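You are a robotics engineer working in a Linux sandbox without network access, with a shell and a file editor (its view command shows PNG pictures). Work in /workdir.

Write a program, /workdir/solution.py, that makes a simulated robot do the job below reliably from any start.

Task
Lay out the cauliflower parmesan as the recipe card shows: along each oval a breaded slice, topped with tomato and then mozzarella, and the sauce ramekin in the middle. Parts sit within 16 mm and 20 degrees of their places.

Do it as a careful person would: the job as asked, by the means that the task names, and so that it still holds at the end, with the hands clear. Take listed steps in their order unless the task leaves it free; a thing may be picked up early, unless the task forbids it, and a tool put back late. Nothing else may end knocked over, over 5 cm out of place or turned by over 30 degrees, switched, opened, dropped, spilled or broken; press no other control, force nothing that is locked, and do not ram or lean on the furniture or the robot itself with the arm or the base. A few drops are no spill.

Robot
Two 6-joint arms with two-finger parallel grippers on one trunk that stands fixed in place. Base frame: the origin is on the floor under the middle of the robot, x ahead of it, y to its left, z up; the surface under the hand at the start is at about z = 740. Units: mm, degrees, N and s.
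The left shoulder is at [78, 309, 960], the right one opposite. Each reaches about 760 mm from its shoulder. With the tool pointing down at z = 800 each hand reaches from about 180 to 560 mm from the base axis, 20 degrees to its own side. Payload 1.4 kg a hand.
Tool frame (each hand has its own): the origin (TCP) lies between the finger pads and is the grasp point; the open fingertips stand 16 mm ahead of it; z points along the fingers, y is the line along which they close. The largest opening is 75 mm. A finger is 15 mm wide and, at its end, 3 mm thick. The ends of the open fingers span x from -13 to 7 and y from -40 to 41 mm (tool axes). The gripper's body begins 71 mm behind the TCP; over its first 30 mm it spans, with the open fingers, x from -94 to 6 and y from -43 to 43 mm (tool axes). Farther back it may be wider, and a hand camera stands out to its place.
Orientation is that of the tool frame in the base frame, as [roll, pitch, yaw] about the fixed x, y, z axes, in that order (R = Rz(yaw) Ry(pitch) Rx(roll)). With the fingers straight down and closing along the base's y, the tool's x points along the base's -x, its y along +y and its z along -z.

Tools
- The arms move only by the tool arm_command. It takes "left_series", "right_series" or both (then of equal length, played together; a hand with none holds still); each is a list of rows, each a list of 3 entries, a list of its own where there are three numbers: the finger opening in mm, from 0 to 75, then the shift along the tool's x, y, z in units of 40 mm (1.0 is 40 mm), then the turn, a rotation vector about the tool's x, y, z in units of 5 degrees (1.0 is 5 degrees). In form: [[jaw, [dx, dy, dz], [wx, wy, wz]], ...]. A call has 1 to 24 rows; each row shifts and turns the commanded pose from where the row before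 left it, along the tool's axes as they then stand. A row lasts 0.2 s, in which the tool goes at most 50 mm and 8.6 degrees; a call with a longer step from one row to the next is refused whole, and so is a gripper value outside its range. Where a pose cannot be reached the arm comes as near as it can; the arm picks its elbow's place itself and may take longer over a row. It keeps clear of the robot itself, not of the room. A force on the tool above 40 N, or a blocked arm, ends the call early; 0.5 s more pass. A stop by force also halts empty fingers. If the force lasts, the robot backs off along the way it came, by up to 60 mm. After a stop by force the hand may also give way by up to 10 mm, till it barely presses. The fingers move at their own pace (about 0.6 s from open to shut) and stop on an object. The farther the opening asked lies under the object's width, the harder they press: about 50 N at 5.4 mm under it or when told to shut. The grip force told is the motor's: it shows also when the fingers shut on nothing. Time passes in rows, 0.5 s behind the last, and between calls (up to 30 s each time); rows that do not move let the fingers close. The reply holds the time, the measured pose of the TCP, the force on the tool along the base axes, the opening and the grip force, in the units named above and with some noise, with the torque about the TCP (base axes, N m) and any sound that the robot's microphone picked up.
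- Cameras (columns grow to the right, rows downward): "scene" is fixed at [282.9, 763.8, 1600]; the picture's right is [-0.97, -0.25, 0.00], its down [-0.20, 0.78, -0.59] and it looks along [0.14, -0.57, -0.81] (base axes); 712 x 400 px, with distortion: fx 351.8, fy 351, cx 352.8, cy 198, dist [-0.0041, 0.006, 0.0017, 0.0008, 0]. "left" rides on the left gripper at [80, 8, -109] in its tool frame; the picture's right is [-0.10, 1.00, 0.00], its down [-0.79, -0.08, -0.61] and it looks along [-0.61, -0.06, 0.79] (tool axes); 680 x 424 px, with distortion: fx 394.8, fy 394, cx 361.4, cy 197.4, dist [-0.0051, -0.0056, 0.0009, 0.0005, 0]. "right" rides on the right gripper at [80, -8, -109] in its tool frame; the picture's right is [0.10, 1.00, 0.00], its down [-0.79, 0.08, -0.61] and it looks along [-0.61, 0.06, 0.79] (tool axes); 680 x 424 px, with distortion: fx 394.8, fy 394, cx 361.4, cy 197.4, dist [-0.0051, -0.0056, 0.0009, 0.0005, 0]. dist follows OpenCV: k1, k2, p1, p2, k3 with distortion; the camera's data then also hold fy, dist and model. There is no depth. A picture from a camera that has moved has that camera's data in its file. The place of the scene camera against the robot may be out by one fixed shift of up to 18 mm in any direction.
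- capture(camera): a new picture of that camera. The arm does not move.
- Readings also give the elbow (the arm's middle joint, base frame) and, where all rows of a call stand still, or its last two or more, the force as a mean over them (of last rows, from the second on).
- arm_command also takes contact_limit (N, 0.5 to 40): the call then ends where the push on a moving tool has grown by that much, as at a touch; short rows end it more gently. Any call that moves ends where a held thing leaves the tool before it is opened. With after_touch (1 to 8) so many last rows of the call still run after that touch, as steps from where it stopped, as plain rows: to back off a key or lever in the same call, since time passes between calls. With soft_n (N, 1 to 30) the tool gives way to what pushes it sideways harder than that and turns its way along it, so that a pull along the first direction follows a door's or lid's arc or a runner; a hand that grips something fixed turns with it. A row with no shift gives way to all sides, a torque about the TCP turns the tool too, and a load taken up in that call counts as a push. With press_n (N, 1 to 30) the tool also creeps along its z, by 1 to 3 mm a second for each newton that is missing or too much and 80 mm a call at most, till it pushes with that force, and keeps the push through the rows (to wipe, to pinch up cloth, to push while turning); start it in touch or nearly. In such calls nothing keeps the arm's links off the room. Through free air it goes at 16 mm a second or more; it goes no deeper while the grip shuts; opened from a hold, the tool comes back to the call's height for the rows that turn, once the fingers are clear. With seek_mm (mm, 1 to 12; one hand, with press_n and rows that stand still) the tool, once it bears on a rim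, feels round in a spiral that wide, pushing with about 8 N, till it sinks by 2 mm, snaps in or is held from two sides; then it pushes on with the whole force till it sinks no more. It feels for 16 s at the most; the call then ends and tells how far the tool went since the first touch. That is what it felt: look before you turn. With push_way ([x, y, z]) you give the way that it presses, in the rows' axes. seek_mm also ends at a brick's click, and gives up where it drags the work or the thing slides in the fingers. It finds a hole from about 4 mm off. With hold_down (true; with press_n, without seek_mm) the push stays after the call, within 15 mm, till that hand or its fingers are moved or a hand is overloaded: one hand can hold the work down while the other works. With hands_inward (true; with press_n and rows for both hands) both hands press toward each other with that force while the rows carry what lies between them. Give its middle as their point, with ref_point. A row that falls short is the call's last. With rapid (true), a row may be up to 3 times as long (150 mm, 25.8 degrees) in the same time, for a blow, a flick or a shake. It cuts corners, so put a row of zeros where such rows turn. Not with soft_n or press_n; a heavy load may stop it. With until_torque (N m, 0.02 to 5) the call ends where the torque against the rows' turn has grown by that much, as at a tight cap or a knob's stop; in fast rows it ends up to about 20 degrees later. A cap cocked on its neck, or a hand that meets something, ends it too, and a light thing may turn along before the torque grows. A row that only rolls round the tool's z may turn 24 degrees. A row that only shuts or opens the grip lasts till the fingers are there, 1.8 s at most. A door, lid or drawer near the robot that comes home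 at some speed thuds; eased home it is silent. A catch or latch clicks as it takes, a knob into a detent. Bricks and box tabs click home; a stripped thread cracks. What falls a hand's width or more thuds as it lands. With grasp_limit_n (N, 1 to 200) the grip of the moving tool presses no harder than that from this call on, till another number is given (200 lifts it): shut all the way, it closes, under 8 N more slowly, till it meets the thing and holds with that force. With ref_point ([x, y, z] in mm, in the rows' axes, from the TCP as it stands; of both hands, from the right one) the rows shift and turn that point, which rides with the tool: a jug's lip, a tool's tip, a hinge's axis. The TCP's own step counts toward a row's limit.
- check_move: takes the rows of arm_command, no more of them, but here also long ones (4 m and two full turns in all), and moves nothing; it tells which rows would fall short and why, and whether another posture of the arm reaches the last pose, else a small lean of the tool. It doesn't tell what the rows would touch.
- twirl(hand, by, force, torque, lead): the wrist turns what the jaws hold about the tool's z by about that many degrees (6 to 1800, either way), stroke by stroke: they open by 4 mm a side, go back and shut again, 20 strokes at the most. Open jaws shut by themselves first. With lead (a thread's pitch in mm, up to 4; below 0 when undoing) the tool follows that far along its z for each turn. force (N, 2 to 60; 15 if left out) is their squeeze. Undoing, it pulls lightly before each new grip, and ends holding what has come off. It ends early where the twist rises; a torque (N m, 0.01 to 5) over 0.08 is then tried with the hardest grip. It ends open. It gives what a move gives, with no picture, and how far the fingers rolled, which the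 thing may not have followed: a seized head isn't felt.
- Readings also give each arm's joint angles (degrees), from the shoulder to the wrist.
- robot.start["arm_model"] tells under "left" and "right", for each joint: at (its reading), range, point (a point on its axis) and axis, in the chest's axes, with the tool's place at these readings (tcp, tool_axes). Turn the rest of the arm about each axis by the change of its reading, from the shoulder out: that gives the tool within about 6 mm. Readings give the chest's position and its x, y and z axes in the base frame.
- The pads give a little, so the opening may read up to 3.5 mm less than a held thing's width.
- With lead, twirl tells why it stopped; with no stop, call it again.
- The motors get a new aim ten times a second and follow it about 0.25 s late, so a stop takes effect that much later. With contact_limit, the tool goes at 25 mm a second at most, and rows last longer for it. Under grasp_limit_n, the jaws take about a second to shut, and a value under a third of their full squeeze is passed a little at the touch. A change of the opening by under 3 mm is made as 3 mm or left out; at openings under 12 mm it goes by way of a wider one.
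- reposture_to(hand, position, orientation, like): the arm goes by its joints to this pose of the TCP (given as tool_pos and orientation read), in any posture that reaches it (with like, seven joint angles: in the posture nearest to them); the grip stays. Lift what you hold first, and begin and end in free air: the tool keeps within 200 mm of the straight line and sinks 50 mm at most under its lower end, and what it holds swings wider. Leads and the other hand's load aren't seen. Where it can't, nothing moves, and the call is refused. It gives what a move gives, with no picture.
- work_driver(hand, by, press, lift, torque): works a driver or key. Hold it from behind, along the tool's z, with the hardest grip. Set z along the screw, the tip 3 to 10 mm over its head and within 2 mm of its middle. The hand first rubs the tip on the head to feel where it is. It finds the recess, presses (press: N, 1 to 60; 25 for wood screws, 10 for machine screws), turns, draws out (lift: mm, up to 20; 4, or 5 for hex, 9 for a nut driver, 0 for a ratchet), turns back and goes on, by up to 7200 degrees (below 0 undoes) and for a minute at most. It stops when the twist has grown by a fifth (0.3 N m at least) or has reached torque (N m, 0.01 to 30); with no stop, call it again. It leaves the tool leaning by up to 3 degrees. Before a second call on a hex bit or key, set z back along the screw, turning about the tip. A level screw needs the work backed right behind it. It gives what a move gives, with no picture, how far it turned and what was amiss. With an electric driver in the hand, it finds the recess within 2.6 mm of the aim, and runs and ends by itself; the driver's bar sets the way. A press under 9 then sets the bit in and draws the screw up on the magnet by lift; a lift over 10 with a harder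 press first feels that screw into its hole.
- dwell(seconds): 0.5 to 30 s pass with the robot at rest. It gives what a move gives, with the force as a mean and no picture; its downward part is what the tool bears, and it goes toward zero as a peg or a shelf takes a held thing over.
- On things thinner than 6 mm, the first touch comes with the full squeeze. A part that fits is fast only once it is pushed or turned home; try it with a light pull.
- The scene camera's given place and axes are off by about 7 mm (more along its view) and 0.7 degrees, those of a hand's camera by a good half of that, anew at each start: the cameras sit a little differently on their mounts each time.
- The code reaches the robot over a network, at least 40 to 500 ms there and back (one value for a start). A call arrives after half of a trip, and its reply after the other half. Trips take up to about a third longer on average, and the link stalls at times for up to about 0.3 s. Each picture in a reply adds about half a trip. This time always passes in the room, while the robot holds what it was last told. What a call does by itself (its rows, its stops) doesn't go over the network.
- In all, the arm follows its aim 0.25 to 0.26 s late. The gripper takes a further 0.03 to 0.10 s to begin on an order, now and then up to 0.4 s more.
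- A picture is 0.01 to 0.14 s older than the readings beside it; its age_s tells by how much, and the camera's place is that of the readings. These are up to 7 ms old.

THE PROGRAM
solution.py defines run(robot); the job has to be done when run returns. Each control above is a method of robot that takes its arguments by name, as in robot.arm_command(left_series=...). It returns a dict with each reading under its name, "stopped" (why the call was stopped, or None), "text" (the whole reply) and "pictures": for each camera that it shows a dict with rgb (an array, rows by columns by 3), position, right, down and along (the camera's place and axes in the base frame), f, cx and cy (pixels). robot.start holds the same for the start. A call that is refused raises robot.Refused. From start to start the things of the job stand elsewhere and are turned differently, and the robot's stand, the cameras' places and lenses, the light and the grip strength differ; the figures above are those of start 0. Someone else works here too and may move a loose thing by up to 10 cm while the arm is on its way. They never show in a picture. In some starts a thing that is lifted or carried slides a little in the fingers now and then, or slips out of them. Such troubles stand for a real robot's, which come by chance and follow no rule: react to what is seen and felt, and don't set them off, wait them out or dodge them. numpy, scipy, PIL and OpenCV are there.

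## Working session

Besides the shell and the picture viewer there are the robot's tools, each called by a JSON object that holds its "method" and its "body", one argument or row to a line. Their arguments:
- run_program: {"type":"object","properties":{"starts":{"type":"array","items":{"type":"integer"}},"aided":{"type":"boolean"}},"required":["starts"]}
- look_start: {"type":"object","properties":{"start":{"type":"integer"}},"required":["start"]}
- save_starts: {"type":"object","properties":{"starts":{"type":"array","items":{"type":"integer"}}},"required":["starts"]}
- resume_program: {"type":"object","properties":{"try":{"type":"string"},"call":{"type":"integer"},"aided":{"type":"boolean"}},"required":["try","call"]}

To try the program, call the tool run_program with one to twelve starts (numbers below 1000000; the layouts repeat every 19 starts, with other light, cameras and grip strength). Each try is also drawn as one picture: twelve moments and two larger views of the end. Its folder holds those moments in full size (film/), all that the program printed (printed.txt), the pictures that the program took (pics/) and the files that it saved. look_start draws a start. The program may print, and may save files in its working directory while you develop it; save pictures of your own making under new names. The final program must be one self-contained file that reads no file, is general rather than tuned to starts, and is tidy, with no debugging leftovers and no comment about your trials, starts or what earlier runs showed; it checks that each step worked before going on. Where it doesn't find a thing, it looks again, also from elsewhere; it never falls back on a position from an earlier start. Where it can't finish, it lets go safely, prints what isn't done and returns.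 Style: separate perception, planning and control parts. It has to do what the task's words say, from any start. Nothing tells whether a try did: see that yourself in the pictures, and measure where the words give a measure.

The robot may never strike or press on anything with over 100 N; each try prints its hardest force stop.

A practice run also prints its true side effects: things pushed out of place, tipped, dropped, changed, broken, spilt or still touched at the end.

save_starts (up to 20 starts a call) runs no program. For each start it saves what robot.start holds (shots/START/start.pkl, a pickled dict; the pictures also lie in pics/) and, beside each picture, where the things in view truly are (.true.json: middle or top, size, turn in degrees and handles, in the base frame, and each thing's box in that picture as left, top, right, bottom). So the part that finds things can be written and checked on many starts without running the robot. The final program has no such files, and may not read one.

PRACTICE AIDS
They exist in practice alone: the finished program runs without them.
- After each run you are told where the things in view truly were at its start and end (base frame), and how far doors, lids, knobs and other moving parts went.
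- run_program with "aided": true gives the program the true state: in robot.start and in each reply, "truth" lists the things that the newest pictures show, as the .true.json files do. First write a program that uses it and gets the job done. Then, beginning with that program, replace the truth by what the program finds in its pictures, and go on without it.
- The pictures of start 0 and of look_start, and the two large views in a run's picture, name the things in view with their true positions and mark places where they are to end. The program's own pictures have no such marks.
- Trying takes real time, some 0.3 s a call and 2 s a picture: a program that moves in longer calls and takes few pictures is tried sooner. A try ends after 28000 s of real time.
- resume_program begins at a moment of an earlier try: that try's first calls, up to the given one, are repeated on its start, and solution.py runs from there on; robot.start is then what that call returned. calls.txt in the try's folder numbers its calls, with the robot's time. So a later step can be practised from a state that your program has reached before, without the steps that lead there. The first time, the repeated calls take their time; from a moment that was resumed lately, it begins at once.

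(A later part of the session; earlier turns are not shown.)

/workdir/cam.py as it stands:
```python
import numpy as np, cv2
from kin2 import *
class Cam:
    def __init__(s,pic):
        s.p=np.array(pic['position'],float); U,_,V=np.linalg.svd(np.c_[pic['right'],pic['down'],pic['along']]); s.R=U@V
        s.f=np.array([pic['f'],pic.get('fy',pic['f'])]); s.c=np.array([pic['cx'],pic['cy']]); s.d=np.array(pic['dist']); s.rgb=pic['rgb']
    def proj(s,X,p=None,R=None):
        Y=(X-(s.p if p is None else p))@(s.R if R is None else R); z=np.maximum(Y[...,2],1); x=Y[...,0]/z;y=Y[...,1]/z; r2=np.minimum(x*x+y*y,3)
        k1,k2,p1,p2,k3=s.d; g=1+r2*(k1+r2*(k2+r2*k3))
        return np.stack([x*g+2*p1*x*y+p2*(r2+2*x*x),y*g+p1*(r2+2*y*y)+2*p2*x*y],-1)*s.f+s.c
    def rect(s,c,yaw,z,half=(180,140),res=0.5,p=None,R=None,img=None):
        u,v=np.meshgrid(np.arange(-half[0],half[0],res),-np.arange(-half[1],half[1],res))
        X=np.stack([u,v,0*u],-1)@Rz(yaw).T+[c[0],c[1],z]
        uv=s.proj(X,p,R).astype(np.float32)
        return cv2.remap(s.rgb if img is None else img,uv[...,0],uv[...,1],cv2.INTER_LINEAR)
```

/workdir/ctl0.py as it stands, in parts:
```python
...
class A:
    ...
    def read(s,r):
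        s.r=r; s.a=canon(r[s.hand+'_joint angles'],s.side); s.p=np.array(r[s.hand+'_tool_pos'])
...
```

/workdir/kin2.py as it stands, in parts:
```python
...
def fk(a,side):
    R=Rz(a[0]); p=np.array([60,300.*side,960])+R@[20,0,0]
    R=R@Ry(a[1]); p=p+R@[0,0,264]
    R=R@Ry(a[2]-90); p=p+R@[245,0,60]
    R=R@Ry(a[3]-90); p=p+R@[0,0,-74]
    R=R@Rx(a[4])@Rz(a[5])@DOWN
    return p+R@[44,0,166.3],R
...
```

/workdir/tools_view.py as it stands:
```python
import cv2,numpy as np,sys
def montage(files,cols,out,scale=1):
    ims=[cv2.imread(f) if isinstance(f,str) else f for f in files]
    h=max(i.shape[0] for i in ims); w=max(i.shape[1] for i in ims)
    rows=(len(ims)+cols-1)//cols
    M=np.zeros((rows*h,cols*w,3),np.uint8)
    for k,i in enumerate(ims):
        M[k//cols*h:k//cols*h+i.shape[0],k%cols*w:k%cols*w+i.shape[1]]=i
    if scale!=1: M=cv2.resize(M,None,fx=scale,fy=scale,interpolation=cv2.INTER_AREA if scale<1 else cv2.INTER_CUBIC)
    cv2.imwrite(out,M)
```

View /workdir/tmp/m1.png

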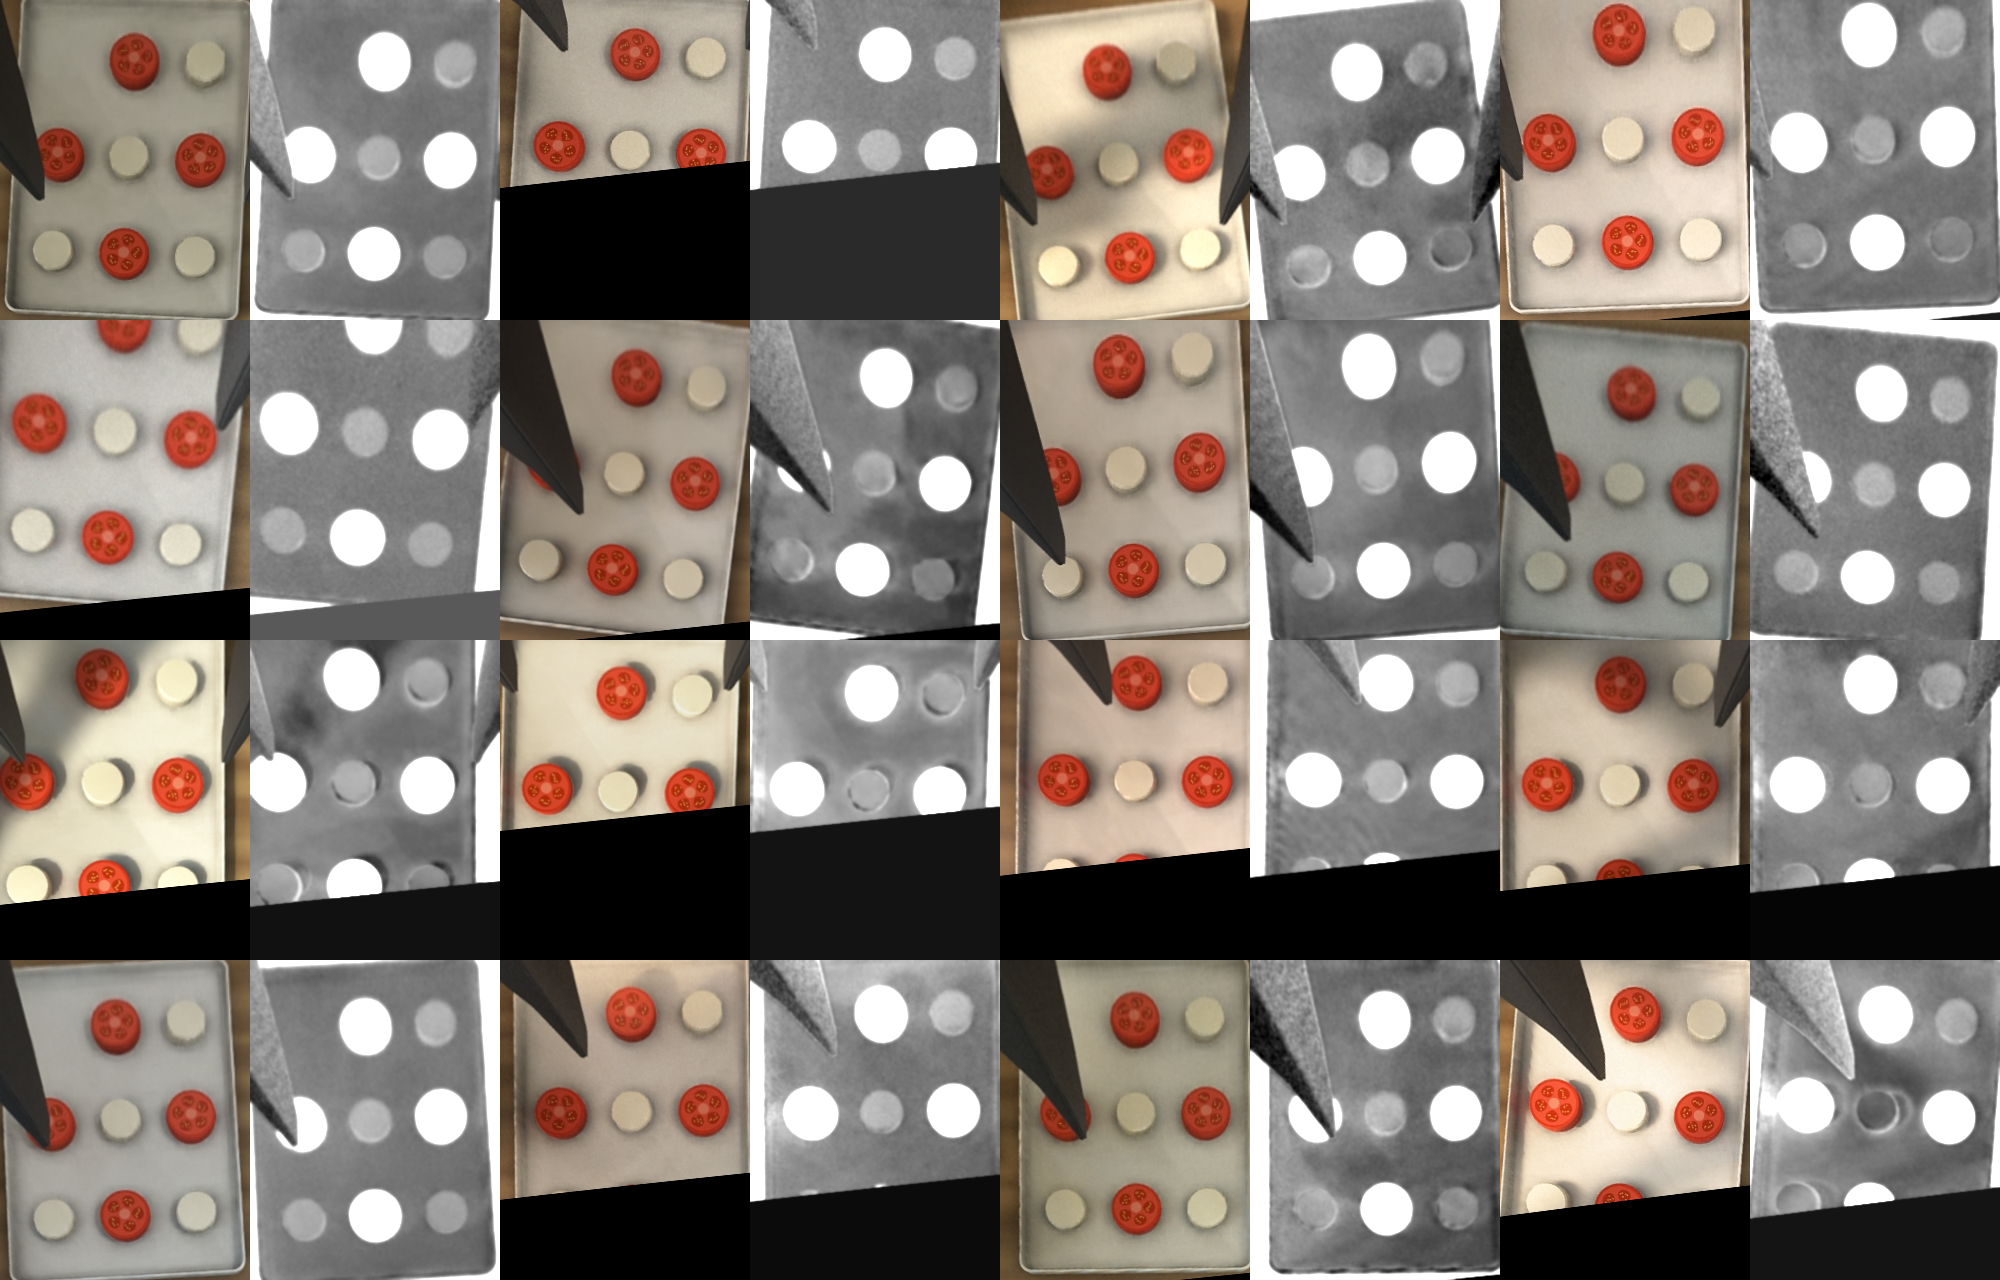

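```bash
cd /workdir; cat > fing.py <<'E'
from cam import *
from tools_view import *
import glob
L=pickle.load(open('runs/007_start1/log.pkl','rb'))
def rv(v): return Rot.from_rotvec(np.radians(v)).as_matrix()
MN={'left':([1.6,2.5,-0.8],[-0.26,0.02,-0.07]),'right':([-0.2,3.2,-5.3],[-0.2,0.2,-0.16])}
ims=[]
for i in (5,9,13,6):
    l=L[i]; h=l['hand']; c=Cam(l['pic']); p,R=fk(l['aL'] if h=='left' else l['aR'],1 if h=='left' else -1)
    mp=R.T@(c.p-p)+MN[h][0]; mR=rv(MN[h][1])@R.T@c.R; w=l['wL']
    S=3; im=cv2.resize(cv2.LUT(c.rgb[...,::-1].copy(),(255*(np.arange(256)/255)**.7).astype(np.uint8)),None,fx=S,fy=S,interpolation=cv2.INTER_CUBIC)
    for sg in (1,-1):
        for line in ([(6.5,2.5,16),(6.5,6,-5),(6.5,25,-52),(6.5,20,-66)],[(6.5,2.5,16),(6.5,0,16),(-5,0,16),(-23,0,-5),(-38,0,-20),(-60,0,-35),(-94,0,-45)],[(6.5,0,16),(6.5,0,-66)]):
            X=np.array(line,float); X[:,1]=sg*(X[:,1]+w/2)
            uv=(c.proj(X,mp,mR)+.5)*S-.5
            cv2.polylines(im,[np.round(uv*16).astype(np.int32)],False,(0,255,0),1,cv2.LINE_AA,4)
    ims.append(im[360:1272,60:2000])
montage(ims,2,'tmp/m1.png',0.53)
cv2.imwrite('tmp/m2.png',cv2.resize(ims[0][60:400,450:1350],None,fx=2,fy=2))
E
python3 fing.py
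```

```text
(no output)
```

View /workdir/tmp/m1.png

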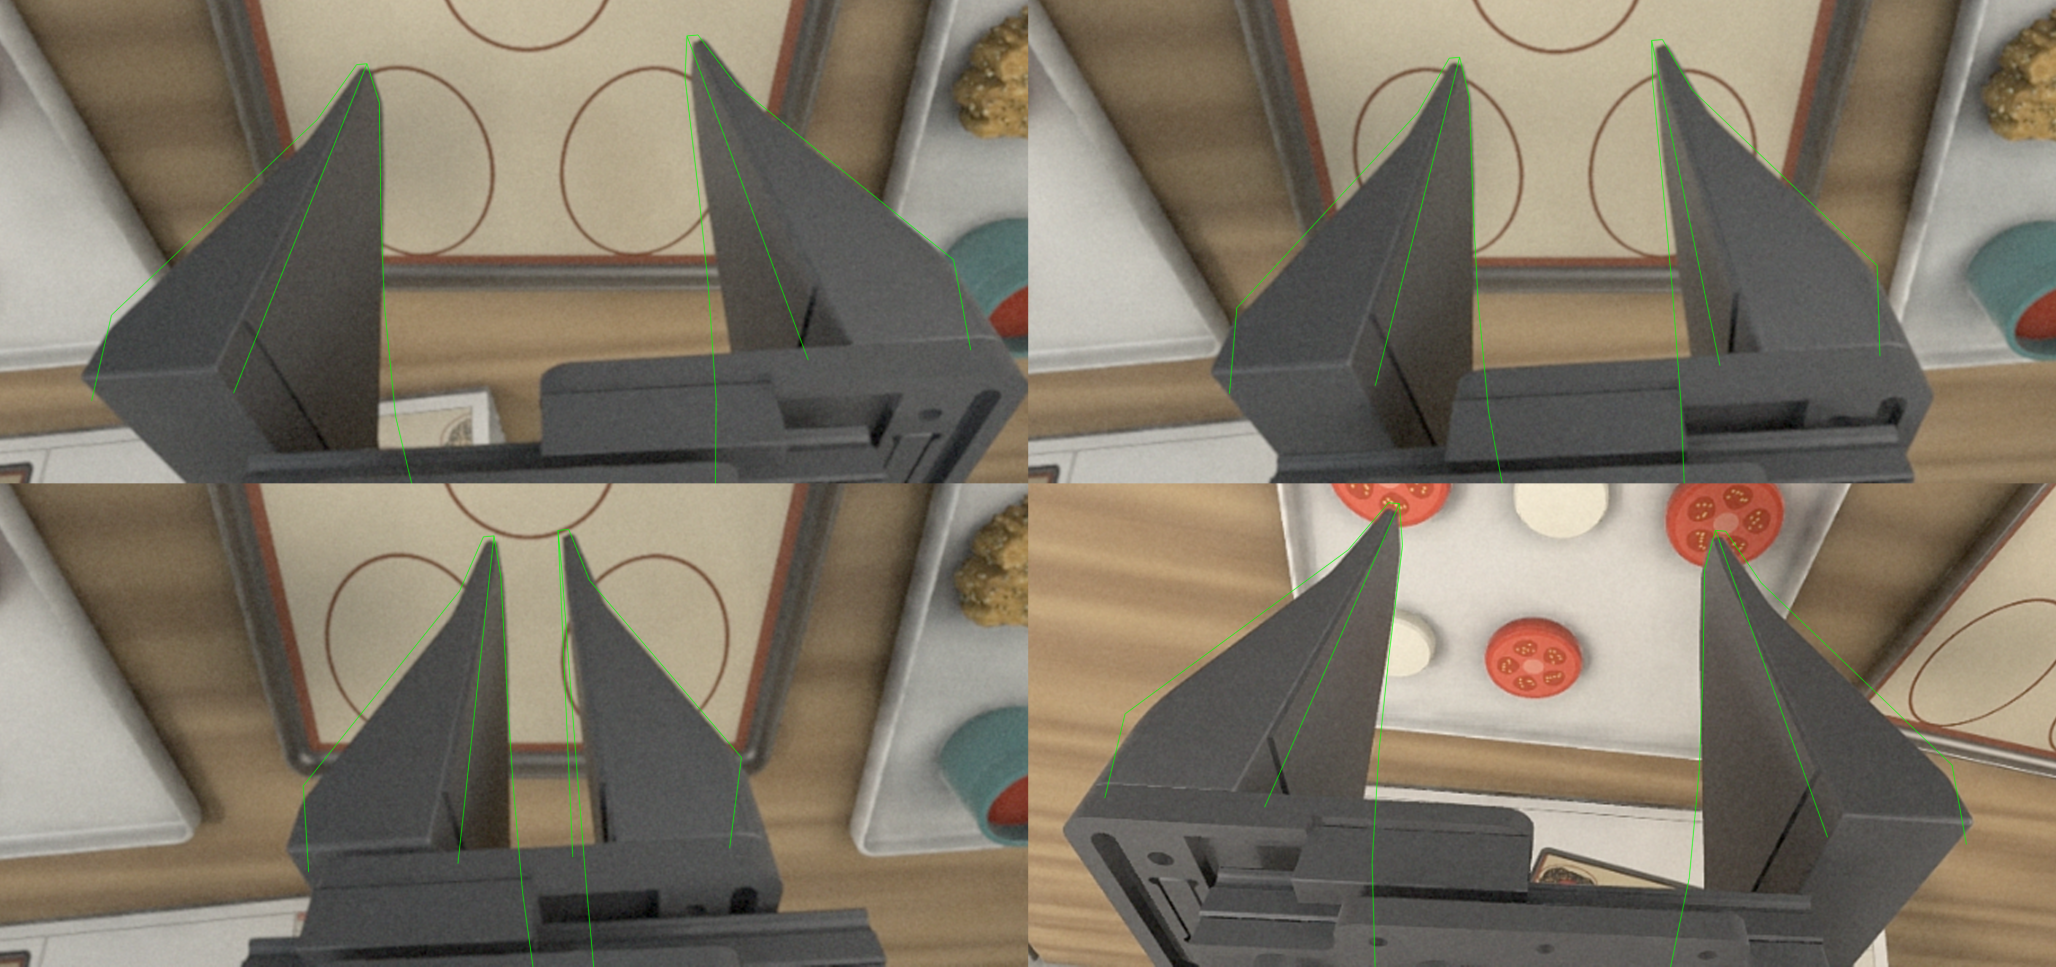

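```bash
cd /workdir; cat > fing2.py <<'E'
from cam import *
from scipy.optimize import least_squares
from scipy.ndimage import map_coordinates
np.set_printoptions(precision=2,suppress=True,linewidth=190)
def outline(v):
    # v: y3,y2b,y2,y1,xt,yi,x1,yi1,y4,y5
    return np.array([(6.5,v[0],-35),(6.5,v[1],-15),(6.5,v[2],-3),(v[4],v[3],16),(v[4],v[5],16),(v[6],v[7],16),(-23,v[8],-5),(-38,v[9],-20)])
def pts(v,w=75):
    o=outline(v); P=[];T=[];S=[]
    for sg in (1,-1):
        q=o.copy(); q[:,1]=sg*(q[:,1]+w/2)
        for k,n in enumerate((6,6,8,2,4,8,4)):
            for t in (np.arange(n)+.5)/n if k!=3 else (.4,.6): P.append(q[k]+(q[k+1]-q[k])*t); T.append((q[k+1]-q[k])/np.linalg.norm(q[k+1]-q[k])); S.append(sg)
    return np.array(P),np.array(T),np.array(S)
def meas(c,mp,mR,v):
    g=np.log(cv2.GaussianBlur(c.rgb.max(2).astype(np.float32),(0,0),.8)+25)
    P,T,S=pts(v)
    def geom(d):
        u=c.proj(P,mp+d,mR); t=c.proj(P+T*.1,mp+d,mR)-u; t/=np.linalg.norm(t,axis=1)[:,None]; return u,np.c_[-t[:,1],t[:,0]]*S[:,None]
    def at(U): return map_coordinates(g,[U[...,1],U[...,0]],order=1)
    u,n=geom(np.zeros(3))
    G=np.array([(a,b,e) for a in np.arange(-10,10.1,1) for b in np.arange(-10,10.1,1) for e in np.arange(-10,10.1,2)])@mR.T
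    U=c.proj(P[None]-G[:,None],mp,mR); sc=np.clip(at(U+2.5*n)-at(U-2.5*n),-.3,.5).mean(1); d=G[sc.argmax()]
    for rng in (5,3,3):
        u,n=geom(d); s=np.arange(-rng-1,rng+1.01,.25); pr=np.exp(at(u[:,None]+s[None,:,None]*n[:,None])); gr=pr[:,8:]-pr[:,:-8]; s=s[4:-4]
        k=gr.argmax(1); m=gr.max(1); w=np.clip(gr-.6*m[:,None],0,None); o=u+((w*s).sum(1)/(w.sum(1)+1e-9))[:,None]*n; ok=m>8
        r=least_squares(lambda d:((c.proj(P[ok],mp+d,mR)-o[ok])*n[ok]).sum(1),d,loss='cauchy',f_scale=.7); d=r.x
    return d,o,n,ok,r.fun,sc.max()
D=[]
for st in range(19):
    s=pickle.load(open(f'shots/{st}/start.pkl','rb'))
    for h in ('left','right'):
        c=Cam(s['pictures'][h]); R=Rot.from_euler('xyz',s[h+'_orientation'],degrees=True).as_matrix()
        D.append((st,h,c,R.T@(c.p-s[h+'_tool_pos']),R.T@c.R))
v=np.array([17.5,9.5,5,2.5,5.8,.5,-5,.3,.5,1])
for it in range(3):
    M=[meas(c,mp,mR,v) for _,_,c,mp,mR in D]
    def res(x):
        P=pts(x[:10])[0]; d=x[10:].reshape(-1,3)
        return np.concatenate([((c.proj(P[m[3]],mp+e,mR)-m[1][m[3]])*m[2][m[3]]).sum(1) for (_,_,c,mp,mR),m,e in zip(D,M,d)]+[d.mean(0)*30,[(x[5]-.4)*0]])
    x=least_squares(res,np.r_[v,np.ravel([m[0] for m in M])],loss='soft_l1',f_scale=.5,max_nfev=15).x; v=x[:10]; print(v,np.median(abs(res(x))))
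M=[meas(c,mp,mR,v) for _,_,c,mp,mR in D]
for (st,h,*_),m in zip(D,M):
    if st in (1,3,9,8,6): print(st,h,m[0],m[3].sum(),np.median(abs(m[4])).round(2),m[5].round(2))
print(np.std([m[0] for m in M],0),np.min([m[5] for m in M]))
E
time python3 fing2.py
```

```text
[17.16  8.42  5.63  3.09  5.66  0.35 -5.44  0.14  0.27  1.65] 0.25245218597188257
[16.94  8.16  5.47  2.9   5.7   0.22 -5.53  0.02  0.14  1.53] 0.2660904152325404
[16.89  8.11  5.42  2.85  5.7   0.18 -5.53 -0.03  0.09  1.49] 0.2663323599169679
1 left [1.24 2.   0.69] 70 0.19 0.4
1 right [ 1.41  4.15 -5.11] 76 0.18 0.49
3 left [-0.2   4.44  2.67] 60 0.29 0.33
3 right [-4.88  1.56  4.94] 69 0.37 0.38
6 left [-7.17  0.64  3.82] 70 0.27 0.4
6 right [-1.97 -1.48 -6.58] 76 0.26 0.42
8 left [ 0.57  4.85 -0.91] 72 0.21 0.45
8 right [ 4.89 -1.92 -4.39] 76 0.18 0.47
9 left [-0.69  2.29 -1.07] 46 0.38 0.23
9 right [-2.92 -2.53  6.48] 68 0.26 0.4
[3.77 2.77 3.54] 0.17380325
real	0m12.604s
user	0m14.822s
sys	0m0.846s
```

```bash
mkdir -p /workdir/src; cd /workdir/src; cat > p0_head.py <<'E'
"""Lay out the cauliflower parmesan as the recipe card shows.

The card's order is kept: four breaded slices, four tomato slices, four mozzarella
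slices, then the ramekin. The arms' readings are some degrees off, so each arm first
calibrates itself on the pattern that is printed on the baking sheet. Every part is
looked at just before it is gripped, before it is set down, and after it is let go.

Parts: the things, kinematics, perception, planning, control, the job.
Units: mm, degrees, N, in the robot's base frame.
"""
import itertools
from dataclasses import dataclass, field, replace

import cv2
import numpy as np
from scipy.ndimage import map_coordinates
from scipy.optimize import least_squares, linear_sum_assignment
from scipy.spatial.transform import Rotation

E
cat > p2_kin.py <<'E'

# ======================================================================================
# Kinematics
# ======================================================================================
# Joint angles are kept in one convention for both arms: base turn, shoulder, elbow,
# wrist pitch, wrist swing, roll. All functions here work on stacks of poses.

SIDES = {"left": 1, "right": -1}
POINTING_DOWN = np.diag([-1.0, 1.0, -1.0])
SHOULDER_OUT, UPPER_ARM, FOREARM, WRIST_DROP = 20.0, 264.0, (245.0, 60.0), 74.0
WRIST_TO_TCP = np.array([44.0, 0.0, 166.3])
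JOINT_LOW = np.array([-100.0, -80.0, 20.0, -88.0, -88.0, -118.0])
JOINT_HIGH = np.array([100.0, 118.0, 175.0, 88.0, 88.0, 118.0])


def turn(axis, degrees):
    """Rotation matrices about base axis 0, 1 or 2."""
    angle = np.radians(degrees)
    i, j = (axis + 1) % 3, (axis + 2) % 3
    matrix = np.zeros(np.shape(angle) + (3, 3))
    matrix[..., axis, axis] = 1
    matrix[..., i, i] = matrix[..., j, j] = np.cos(angle)
    matrix[..., j, i] = np.sin(angle)
    matrix[..., i, j] = -np.sin(angle)
    return matrix


def from_vector(degrees):
    return Rotation.from_rotvec(np.radians(degrees)).as_matrix()


def to_vector(matrix):
    return np.degrees(Rotation.from_matrix(matrix).as_rotvec())


def transposed(matrix):
    return np.swapaxes(matrix, -1, -2)


def apply(matrix, vector):
    return np.einsum("...ij,...j->...i", matrix, vector)


def wrap(degrees, period=360.0):
    return (degrees + period / 2) % period - period / 2


def heading(degrees):
    """Level unit vectors."""
    return turn(2, degrees)[..., :2, 0]


def turned(xy, degrees):
    return apply(turn(2, degrees)[..., :2, :2], np.asarray(xy, float))


def at_height(xy, z):
    xy = np.asarray(xy, float)
    return np.concatenate([xy, np.broadcast_to(z, xy.shape[:-1])[..., None]], -1)


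def hand_axes(yaw, lean):
    """Tool axes with a level closing line and the fingers leaning toward the heading `yaw`."""
    return turn(2, yaw) @ turn(1, -np.asarray(lean, float)) @ POINTING_DOWN


def arm_base(side):
    return np.array([60.0, 300.0 * side, 960.0])


def forward(joints, side):
    q = np.moveaxis(joints, -1, 0)
    axes = turn(2, q[0])
    point = arm_base(side) + axes @ [SHOULDER_OUT, 0, 0]
    for angle, link in ((q[1], [0, 0, UPPER_ARM]), (q[2] - 90, [FOREARM[0], 0, FOREARM[1]]),
                        (q[3] - 90, [0, 0, -WRIST_DROP])):
        axes = axes @ turn(1, angle)
        point = point + axes @ link
    axes = axes @ turn(0, q[4]) @ turn(2, q[5]) @ POINTING_DOWN
    return point + axes @ WRIST_TO_TCP, axes


def inverse(point, axes, side):
    """Joint angles of a tool pose; NaN where it is out of reach."""
    wrist = point - axes @ WRIST_TO_TCP - arm_base(side)
    base = np.degrees(np.arctan2(wrist[..., 1], wrist[..., 0]))
    rest = turn(2, -base) @ axes @ POINTING_DOWN
    pitch = np.arctan2(rest[..., 0, 2], rest[..., 2, 2])
    out = np.hypot(wrist[..., 0], wrist[..., 1]) - SHOULDER_OUT + WRIST_DROP * np.sin(pitch)
    up = wrist[..., 2] + WRIST_DROP * np.cos(pitch)
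    forearm = np.hypot(*FOREARM)
    with np.errstate(invalid="ignore"):
        bend = np.arccos((out ** 2 + up ** 2 - UPPER_ARM ** 2 - forearm ** 2) / (2 * UPPER_ARM * forearm))
    shoulder = np.arctan2(out, up) - np.arctan2(forearm * np.sin(bend), UPPER_ARM + forearm * np.cos(bend))
    elbow = bend + np.arctan2(FOREARM[1], FOREARM[0])
    others = [shoulder, elbow, pitch + np.pi - shoulder - elbow,
              np.arcsin(np.clip(-rest[..., 1, 2], -1, 1)), np.arctan2(rest[..., 1, 0], rest[..., 1, 1])]
    return np.stack([base] + [np.degrees(angle) for angle in others], -1)


def joint_room(joints):
    """Degrees left to the nearest joint limit; far below zero where out of reach."""
    return np.nan_to_num(np.minimum(joints - JOINT_LOW, JOINT_HIGH - joints).min(-1), nan=-99.0)


def read_pose(reply, hand):
    axes = Rotation.from_euler("xyz", reply[hand + "_orientation"], degrees=True).as_matrix()
    return np.array(reply[hand + "_tool_pos"], float), axes


def read_camera(picture):
    axes = np.column_stack([picture["right"], picture["down"], picture["along"]])
    return np.array(picture["position"], float), Rotation.from_matrix(axes).as_matrix()


class ArmModel:
    """Where the tool and its camera truly are, given the motors' angles.

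    The errors are six joint offsets, the shift and turn of the camera on its mount,
    and how much four joints yield to the weight of the hand.
    """

    USUAL = np.array([0.0] * 12 + [0.3, 0.2, 1.0, 0.6])
    SPREAD = np.array([1, 1.2, 1.2, 2, 2, 2.5, 4, 4, 4, 0.35, 0.35, 0.35, 0.4, 0.4, 0.5, 0.5])
    BACKLASH = np.array([0.16, 0.06, 0.0, 0.08, 0.13, 0.1])

    def __init__(self, hand, start):
        self.side = SIDES[hand]
        self.errors = self.USUAL.copy()
        tool, tool_axes = read_pose(start, hand)
        camera, camera_axes = read_camera(start["pictures"][hand])
        self.given_mount = tool_axes.T @ (camera - tool), tool_axes.T @ camera_axes

    def mount(self, errors=None):
        """The camera's place and axes in the tool frame."""
        errors = self.errors if errors is None else errors
        return self.given_mount[0] + errors[6:9], from_vector(errors[9:12]) @ self.given_mount[1]

    def joints_at(self, picture):
        camera, camera_axes = read_camera(picture)
        axes = camera_axes @ self.given_mount[1].T
        return inverse(camera - axes @ self.given_mount[0], axes, self.side)

    @staticmethod
    def _deviation(joints, errors):
        q = np.moveaxis(np.radians(joints), -1, 0)
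        pitch = q[1] + q[2] + q[3] - np.pi
        forearm = np.sin(q[1] + q[2] - 0.24)
        levers = np.stack([np.sin(q[1]) + 0.6 * forearm, forearm, -0.6 * np.sin(pitch), -0.4 * np.sin(q[4])], -1)
        deviation = np.zeros_like(joints) + errors[:6]
        deviation[..., 1:5] += levers * errors[12:]
        return deviation

    def tool(self, joints, drive=0.0, errors=None):
        """`drive` is the way, from -1 to 1, in which each joint has last been turned."""
        errors = self.errors if errors is None else errors
        return forward(joints + self._deviation(joints, errors) - self.BACKLASH * drive, self.side)

    def camera(self, joints, drive=0.0, errors=None):
        point, axes = self.tool(joints, drive, errors)
        shift, mount_axes = self.mount(errors)
        return point + axes @ shift, axes @ mount_axes

    def joints_for(self, point, axes):
        """The motors' angles that truly bring the tool to this pose."""
        true = inverse(point, axes, self.side)
        return true - self._deviation(true - self.errors[:6], self.errors)

E
cat > p3_view.py <<'E'

# ======================================================================================
# Perception: pictures
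# ======================================================================================

# The edge that a finger shows to its camera, as (x, outward from the opening, z) in the tool frame.
FINGER_EDGE = np.array([(6.5, 16.9, -35), (6.5, 8.1, -15), (6.5, 5.4, -3), (5.7, 2.85, 16),
                        (5.7, 0.2, 16), (-5.5, 0, 16), (-23, 0.1, -5), (-38, 1.5, -20)])
FINGER_ROOT = np.array([(-60, 2, -40), (-20, 2, -75), (6.5, 27, -75), (6.5, 25, -50)])
PALM = np.array([(8, -62, -62), (8, 62, -62), (8, 62, -100), (8, -62, -100)])


def on_finger(points, opening, sign):
    return points * [1, sign, 1] + [0, sign * opening / 2, 0]


def sample(image, pixels):
    """Bilinear look-up at any array of (column, row); NaN outside the picture."""
    return map_coordinates(image, [pixels[..., 1], pixels[..., 0]], order=1, cval=np.nan)


def grid(half_x, half_y, step):
    """Offsets on a centred grid, of shape (nx, ny, 2)."""
    xs, ys = (np.arange(-(half // step), half // step + 0.5) * step for half in (half_x, half_y))
    return np.stack(np.meshgrid(xs, ys, indexing="ij"), -1)


class Lens:
    def __init__(self, picture):
        self.focal = np.array([picture["f"], picture.get("fy", picture["f"])])
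        self.middle = np.array([picture["cx"], picture["cy"]])
        self.distortion = np.array(picture.get("dist", np.zeros(5)))

    def project(self, points, position, axes):
        local = (points - position) @ axes
        depth = np.maximum(local[..., 2], 1.0)
        x, y = local[..., 0] / depth, local[..., 1] / depth
        k1, k2, p1, p2, k3 = self.distortion
        r2 = np.minimum(x * x + y * y, 2.0)
        gain = 1 + r2 * (k1 + r2 * (k2 + r2 * k3))
        xy = np.clip(x * y, -1, 1)
        bent = np.stack([x * gain + 2 * p1 * xy + p2 * (r2 + 2 * np.minimum(x * x, 2)),
                         y * gain + 2 * p2 * xy + p1 * (r2 + 2 * np.minimum(y * y, 2))], -1)
        return bent * self.focal + self.middle

    def normals(self, points, tangents, position, axes):
        """Pixels of the points of a curve, and the curve's unit normals in the picture."""
        pixels = self.project(points, position, axes)
        along = self.project(points + 0.2 * tangents, position, axes) - pixels
        along /= np.linalg.norm(along, axis=-1, keepdims=True) + 1e-9
        return pixels, np.stack([-along[..., 1], along[..., 0]], -1)


class View:
    """A hand camera's picture, with the arm's state. What the gripper hides is NaN in all channels."""

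    def __init__(self, picture, model, drive, opening):
        self.model, self.drive, self.opening = model, drive, opening
        self.lens = Lens(picture)
        self.joints = model.joints_at(picture)
        self.rgb = np.asarray(picture["rgb"])
        self.logs = np.log(cv2.GaussianBlur(self.rgb.astype(np.float32), (0, 0), 0.9) + 8)
        self.refresh()

    def refresh(self):
        """Take over the newest calibration."""
        self.position, self.axes = self.model.camera(self.joints, self.drive)
        hidden = np.zeros(self.rgb.shape[:2], np.uint8)
        finger = np.vstack([FINGER_EDGE, FINGER_ROOT])
        for shape in (on_finger(finger, self.opening, 1), on_finger(finger, self.opening, -1), PALM):
            corners = self.lens.project(shape, *self.model.mount())
            cv2.fillPoly(hidden, [np.round(np.clip(corners, -3000, 3000)).astype(np.int32)], 1)
        self.hidden = cv2.dilate(hidden, np.ones((9, 9), np.uint8)) > 0

    def project(self, points):
        return self.lens.project(points, self.position, self.axes)

    def channel(self, weights):
        """A mix of the logarithms of red, green and blue; a step in it is the same in sun and shade."""
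        return np.where(self.hidden, np.nan, self.logs @ np.float32(weights))

    def sees(self, points):
        return sample(self.hidden.astype(np.float32), self.project(points)) < 0.5


def locate_fingers(views):
    """Where the TCP lies in the camera's frame, from the fingers' edges in views of a bright ground."""
    view = views[-1]
    bright = np.mean([v.rgb.max(2) / np.percentile(v.rgb.max(2), 90) for v in views], 0)
    bright = np.log(cv2.GaussianBlur(bright, (0, 0), 0.8) + 0.12)
    position, axes = view.model.given_mount
    points, tangents = [], []
    for sign in (1, -1):
        corners = on_finger(FINGER_EDGE, view.opening, sign)
        for start, end, count in zip(corners, corners[1:], (6, 6, 8, 4, 4, 8, 4)):
            points += [start + (end - start) * (k + 1) / (count + 1) for k in range(count)]
            tangents += [sign * (end - start) / np.linalg.norm(end - start)] * count
    points, tangents = np.array(points), np.array(tangents)

    _, outward = view.lens.normals(points, tangents, position, axes)
    shifts = np.array(list(itertools.product(range(-12, 13), range(-12, 13), range(-12, 13, 2)))) @ axes.T
    pixels = view.lens.project(points - shifts[:, None], position, axes)
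    contrast = sample(bright, pixels + 2.5 * outward) - sample(bright, pixels - 2.5 * outward)
    shift = shifts[np.tanh(contrast / 0.6).mean(1).argmax()]

    for reach in (5, 3, 3):
        pixels, outward = view.lens.normals(points, tangents, position + shift, axes)
        steps = np.arange(-reach - 1, reach + 1.01, 0.25)
        profile = np.exp(sample(bright, pixels[:, None] + steps[:, None] * outward[:, None]))
        slope = profile[:, 8:] - profile[:, :-8]
        weight = np.clip(slope - 0.6 * slope.max(1, keepdims=True), 0, None) + 1e-9
        edges = pixels + (weight @ steps[4:-4] / weight.sum(1))[:, None] * outward

        def misfit(trial):
            return ((view.lens.project(points, position + trial, axes) - edges) * outward).sum(1)

        fit = least_squares(misfit, shift, loss="cauchy", f_scale=0.7)
        shift = fit.x
    return -axes.T @ (position + shift) if np.mean(np.abs(fit.fun) < 1) > 0.7 else None

E
cat > p4_sheet.py <<'E'

# ======================================================================================
# Perception: the sheet's pattern, and calibration on it
# ======================================================================================

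def pattern_lines(count=60):
    """Points and tangents of the lines printed on the sheet, in its own frame."""
    around = heading(np.arange(count) * 360.0 / count)
    rings = [(centre, OVAL_AXES) for centre in OVAL_CENTRES] + [((0, 0), (CIRCLE_RADIUS,) * 2)]
    points = np.vstack([centre + around * axes for centre, axes in rings])
    tangents = np.vstack([turned(around, 90) * axes for _, axes in rings])
    return points, tangents / np.linalg.norm(tangents, axis=1, keepdims=True)


PATTERN, PATTERN_TANGENTS = pattern_lines()


@dataclass
class Sighting:
    """A camera's pose in the sheet's frame, and how firmly the picture fixes it."""
    model: ArmModel
    joints: np.ndarray
    drive: np.ndarray
    position: np.ndarray
    axes: np.ndarray
    firmness: np.ndarray
    count: int
    share: float
    stay: int = 0


def fit_pattern(view, sheet, slack, covered=None):
    """Fit the camera's pose to the printed lines, beginning where `sheet` would show them.

    `slack` is how far (mm, degrees) the camera may be from where it is thought to be.
    `covered` tells which of the pattern's points are known to be out of sight.
    """
    green = view.channel((0, 1, 0))
    to_sheet = turn(2, -sheet.yaw)
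    first = to_sheet @ (view.position - at_height(sheet.xy, FLOOR_Z)), to_sheet @ view.axes
    keep = np.ones(len(PATTERN), bool) if covered is None else ~covered
    points, tangents = at_height(PATTERN[keep], 0.0), at_height(PATTERN_TANGENTS[keep], 0.0)
    change = np.zeros(6)

    def pose(trial):
        return first[0] + trial[:3], from_vector(trial[3:]) @ first[1]

    for reach, scale in ((14, 4.0), (10, 2.5), (6, 1.5), (4, 0.8), (3, 0.5)):
        pixels, normals = view.lens.normals(points, tangents, *pose(change))
        steps = np.arange(-reach - 4, reach + 4.01, 0.5)
        profile = sample(green, pixels[:, None] + steps[:, None] * normals[:, None])
        depth = np.nan_to_num(np.minimum(profile[:, :-16], profile[:, 16:]) - profile[:, 8:-8], nan=-1.0)
        steps = steps[8:-8]
        liking = np.minimum(depth, 0.3) + 0.1 * depth - 0.1 * np.abs(steps) / reach
        best = steps[liking.argmax(1)]
        near = np.where(np.abs(steps - best[:, None]) <= 2.5, depth, -1.0)
        weight = np.clip(near - 0.5 * near.max(1, keepdims=True), 0, None) + 1e-9
        found = near.max(1) > 0.07
        if found.sum() < 20:
            return None
        lines = (pixels + (weight @ steps / weight.sum(1))[:, None] * normals)[found]

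        def misfit(trial):
            return ((view.lens.project(points[found], *pose(trial)) - lines) * normals[found]).sum(1)

        for _ in range(4):
            error = misfit(change)
            slope = np.column_stack([(misfit(change + 0.01 * unit) - error) / 0.01 for unit in np.eye(6)])
            trust = 1 / (scale ** 2 + error ** 2) ** 2 * scale ** 2
            firmness = 0.3 * slope.T @ (trust[:, None] * slope)
            prior = np.diag(1 / np.repeat(slack, 3) ** 2)
            change -= np.linalg.solve(firmness + prior, 0.3 * slope.T @ (trust * error) + prior @ change)

    count = int((np.abs(misfit(change)) < 1).sum())
    in_sight = np.isfinite(profile).all(1).sum()
    return Sighting(view.model, view.joints, view.drive, *pose(change), firmness, count, count / max(in_sight, 1))


def sheet_guesses(view, around, half, yaws, count=4):
    """The sheet's poses whose pattern best matches thin dark lines on a light ground."""
    step = 3.0
    green = np.nan_to_num(view.channel((0, 1, 0)), nan=0.0)
    ground = cv2.morphologyEx(green, cv2.MORPH_CLOSE, cv2.getStructuringElement(cv2.MORPH_ELLIPSE, (9, 9)))
    light = ground > np.percentile(green[~view.hidden], 95) - 1.1
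    lines = cv2.GaussianBlur(np.clip((ground - green - 0.06) / 0.15, 0, 1) * light * ~view.hidden, (0, 0), 1.5)
    places = np.asarray(around) + grid(half + 160, half + 160, step)
    from_above = np.nan_to_num(sample(lines.astype(np.float32), view.project(at_height(places, FLOOR_Z))))
    from_above = cv2.GaussianBlur(from_above, (0, 0), 1.3) - cv2.GaussianBlur(from_above, (0, 0), 4.0)
    guesses = []
    for yaw, scale in itertools.product(yaws, (0.92, 1.0, 1.08)):
        stencil = np.zeros((121, 121), np.float32)
        np.add.at(stencil, tuple((np.round(turned(PATTERN, yaw) * scale / step).astype(int) + 60).T), 1)
        match = cv2.filter2D(from_above, -1, stencil, borderType=cv2.BORDER_CONSTANT)
        best = np.unravel_index(match.argmax(), match.shape)
        guesses.append((match[best], Pan(SHEET_SIZE, places[best], yaw)))
    return [sheet for _, sheet in sorted(guesses, key=lambda guess: -guess[0])[:count]]


class Calibration:
    """Fits both arms' errors and the sheet's pose to all sightings of the pattern.

    The time between two moves of the sheet is a stay; each stay has a pose of its own.
    """

    NOISE = np.diag([0.7, 0.7, 0.7, 0.13, 0.13, 0.13]) ** 2
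    MOVED = 30.0

    def __init__(self, models):
        self.models = list(models)
        self.sightings, self.stays, self.fingers = [], [], {}

    @property
    def sheet(self):
        return Pan(SHEET_SIZE, self.stays[-1][:2], self.stays[-1][2]) if self.stays else None

    def count(self, model):
        return sum(sighting.model is model for sighting in self.sightings)

    def add_fingers(self, model, tcp_in_camera):
        self.fingers[model] = tcp_in_camera
        self._adopt(self._solve(self.sightings, self.stays))

    def add(self, sighting):
        """Take a sighting in, and tell whether the sheet has been moved."""
        position, axes = sighting.model.camera(sighting.joints, sighting.drive)
        yaw = to_vector(axes @ sighting.axes.T)[2] if not self.stays else self.stays[-1][2]
        spin = turn(2, -yaw) @ axes @ sighting.axes.T
        yaw += np.degrees(np.arctan2(spin[1, 0], spin[0, 0]))
        seen_at = np.r_[position[:2] - turned(sighting.position[:2], yaw), yaw]

        sightings = self.sightings + [sighting]
        sighting.stay = len(self.stays)
        fit, moved = self._solve(sightings, self.stays + [seen_at]), bool(self.stays)
        if self.stays:
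            sighting.stay -= 1
            unmoved = self._solve(sightings, self.stays)
            if 2 * (unmoved.cost - fit.cost) < self.MOVED:
                fit, moved = unmoved, False
            else:
                sighting.stay += 1
        self.sightings = sightings
        self._adopt(fit)
        return moved

    def _adopt(self, fit):
        errors, stays = self._split(fit.x)
        for model, own in zip(self.models, errors):
            model.errors = own
        self.stays = list(stays)

    def _split(self, unknowns):
        size = len(self.models) * len(ArmModel.USUAL)
        return unknowns[:size].reshape(len(self.models), -1), unknowns[size:].reshape(-1, 3)

    def _whitener(self, firmness):
        values, vectors = np.linalg.eigh(np.linalg.solve(np.eye(6) + firmness @ self.NOISE, firmness))
        return (vectors * np.sqrt(np.clip(values, 0, None))).T

    def _solve(self, sightings, stays):
        groups = []
        for model in self.models:
            rows = [(s.joints, s.drive, s.position, s.axes, self._whitener(s.firmness), s.stay)
                    for s in sightings if s.model is model]
            groups.append([np.array(column) for column in zip(*rows)])

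        def misfit(unknowns):
            all_errors, poses = self._split(unknowns)
            parts = []
            for model, errors, group in zip(self.models, all_errors, groups):
                parts.append((errors - model.USUAL) / model.SPREAD)
                if model in self.fingers:
                    shift, axes = model.mount(errors)
                    parts.append((-axes.T @ shift - self.fingers[model]) / [0.3, 0.3, 0.6])
                if group:
                    joints, drive, seen_position, seen_axes, whitener, stay = group
                    position, axes = model.camera(joints, drive, errors)
                    to_sheet = turn(2, -poses[stay, 2])
                    shift = apply(to_sheet, position - at_height(poses[stay, :2], FLOOR_Z)) - seen_position
                    spin = to_vector(to_sheet @ axes @ transposed(seen_axes))
                    parts.append(apply(whitener, np.hstack([shift, spin])).ravel())
            return np.concatenate(parts)

        begin = np.concatenate([model.errors for model in self.models] + list(stays))
        return least_squares(misfit, begin, loss="soft_l1", f_scale=3.0, max_nfev=12, ftol=1e-4, x_scale="jac")

E
cat > p1_things.py <<'E'

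# ======================================================================================
# The things
# ======================================================================================

TABLE_Z = 740.0
FLOOR_Z = 744.0     # inside the trays and the sheet
RIM_Z = 754.0
SHEET_SIZE, TRAY_SIZE = (304.0, 224.0), (330.0, 240.0)
OVAL_CENTRES = np.array([(88.0, 50.0), (88.0, -50.0), (-88.0, 50.0), (-88.0, -50.0)])
OVAL_AXES, CIRCLE_RADIUS = (49.05, 35.1), 31.1


@dataclass
class Pan:
    """The baking sheet or a tray."""
    size: tuple
    xy: np.ndarray
    yaw: float

    def place(self, local):
        return self.xy + turned(local, self.yaw)

    def depth(self, xy):
        """How far points lie inside the outer edge."""
        return (np.array(self.size) / 2 - np.abs(turned(xy - self.xy, -self.yaw))).min(-1)

E
cd ..; cat > lib.py <<'E'
import glob,pickle,sys,time
src=''.join(open(f).read() for f in sorted(glob.glob('/workdir/src/p*.py')))
open('/workdir/tmp/all.py','w').write(src)
exec(compile(src,'/workdir/tmp/all.py','exec'))
np.set_printoptions(precision=2,suppress=True,linewidth=190)
E
cat > t1.py <<'E'
from lib import *
W0=np.array([0.35,1.5,0.9,1.15,1.1,0.8])
out={}
for st in (1,3,9):
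    start=pickle.load(open(f'shots/{st}/start.pkl','rb')); L=pickle.load(open(f'runs/006_start{st}/log.pkl','rb'))
    M={h:ArmModel(h,start) for h in SIDES}; cal=Calibration(M.values())
    V=[View(l['pic'],M[l['hand']],np.clip((l['c']-l['a'])/W0,-1,1),l['w']) for l in L]
    t0=time.time()
    for k,(l,v) in enumerate(zip(L,V)):
        if 22<=k<44: continue
        v.refresh()
        G=[cal.sheet] if cal.count(v.model)>1 else sheet_guesses(v,(430,170),220,np.arange(-135,45,4.))
        S=[s for s in (fit_pattern(v,g,(15,3)) for g in G) if s]
        if not S: print(k,'none'); continue
        s=max(S,key=lambda s:s.count)
        if s.share<.7 or s.count<50: print(k,'weak',s.count,s.share); continue
        if cal.add(s): print(k,'moved')
    print(st,time.time()-t0,cal.stays,L[0]['truth'][0]['centre'],L[0]['truth'][0]['yaw'],min(s.share for s in cal.sightings))
    for h,m in M.items():
        f=locate_fingers([v for v,l in zip(V,L) if l['hand']==h and l['w']>70][-8:]); sh,ax=m.mount()
        print(h,m.errors,'finger-BA (tool axes)',ax@(f+ax.T@sh))
    for h,m in M.items(): cal.add_fingers(m,locate_fingers([v for v,l in zip(V,L) if l['hand']==h and l['w']>70][-8:]))
    print(cal.stays)
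    out[st]=[m.errors for m in M.values()]
pickle.dump(out,open('tmp/err006.pkl','wb'))
E
python3 t1.py
```

```text
1 3.1402621269226074 [array([328.68, 152.54,  -5.13])] [330.0, 150.0, 747.0] -6.0 0.8979591836734694
left [ 0.52 -0.03 -0.24  0.84  0.49  0.48  1.18  2.22  0.16 -0.26 -0.03 -0.04  0.19  0.23  1.59  0.02] finger-BA (tool axes) [-0.24  0.77 -0.48]
right [ 0.99  0.1  -0.49 -0.93 -1.15  4.48  0.14  3.32 -5.93 -0.26  0.16 -0.13  0.48  0.15  1.04  0.43] finger-BA (tool axes) [-1.02 -0.12 -0.54]
[array([328.58, 152.2 ,  -5.08])]
3 3.262554883956909 [array([434.89,  82.69, -96.9 ])] [436.0, 87.0, 747.0] -96.0 0.9130434782608695
left [-1.36 -0.5   0.32 -1.07  2.    1.78  0.87  4.    2.   -0.49 -0.24 -0.1   0.24  0.15  1.51  0.11] finger-BA (tool axes) [ 0.6   0.64 -1.08]
right [-1.25  0.26 -0.11  1.91  0.26 -0.86 -4.96  2.1   3.87  0.55  0.12 -0.01  0.25  0.13  1.13  0.51] finger-BA (tool axes) [ 0.11 -0.36 -0.61]
[array([434.94,  82.52, -96.9 ])]
9 3.3157453536987305 [array([453.45, 130.33,  -8.57])] [453.0, 140.0, 747.0] -7.0 0.8880866425992779
left [-1.17 -0.4   0.19 -1.72 -0.69 -2.13 -0.88  0.63  1.21 -0.11 -0.41  0.03  0.15  0.23  1.37  0.29] finger-BA (tool axes) [ 0.65 -0.42 -0.84]
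right [-0.71  0.29 -0.19  2.82 -2.86 -0.38 -3.05 -1.35  6.78  0.17 -0.15  0.03  0.01  0.17  0.86  0.55] finger-BA (tool axes) [-0.51  0.91  0.38]
[array([453.79, 129.98,  -8.55])]
```

```bash
cd /workdir; cat > t2.py <<'E'
from lib import *
from tools_view import *
W0=np.array([0.35,1.5,0.9,1.15,1.1,0.8])
E=pickle.load(open('tmp/err006.pkl','rb')); SH={1:(328.58,152.2,-5.08),3:(434.94,82.52,-96.9),9:(453.79,129.98,-8.55)}
ims=[]
for st in (1,3,9):
    start=pickle.load(open(f'shots/{st}/start.pkl','rb')); L=pickle.load(open(f'runs/006_start{st}/log.pkl','rb'))
    m=ArmModel('left',start); m.errors=E[st][0]; T=L[0]['truth']; sh=T[0]
    V=[View(l['pic'],m,np.clip((l['c']-l['a'])/W0,-1,1),l['w']) for l in L[:28] if l['hand']=='left']
    d=m.errors[0]-{1:.17,3:-.75,9:.05}[st]
    TT={(t['name'],tuple(t['centre'])):t for l in L for t in l['truth']}.values()
    for t in TT:
        if 'breaded' not in t['name'] and 'ramekin' not in t['name']: continue
        xy=turned(np.array(t['centre'][:2])-(60,300),d)+(60,300); z=t['foot_top_z'][1]-(2 if 'bread' in t['name'] else 0)
        X=at_height(xy+turned(grid(60,45,1/2.5).transpose(1,0,2)[::-1],t['yaw']+d),z)
        best=max(V,key=lambda v:v.sees(X[::10,::10]).mean()*3+(v.position[2]-z)/np.linalg.norm(v.position-[*xy,z]))
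        uv=best.project(X).astype(np.float32); im=cv2.remap(best.rgb[...,::-1].copy(),uv[...,0],uv[...,1],cv2.INTER_CUBIC)
        s=np.array(t['size'][:2])*1.25; c=np.array([150,112]); cv2.rectangle(im,tuple((c-s).astype(int)),tuple((c+s).astype(int)),(255,0,0))
        ims.append((t['name'],st,im))
ims.sort(key=lambda x:(x[1],x[0]))
montage([i[2] for i in ims],6,'tmp/m1.png')
E
python3 t2.py
```

```text
(no output)
```

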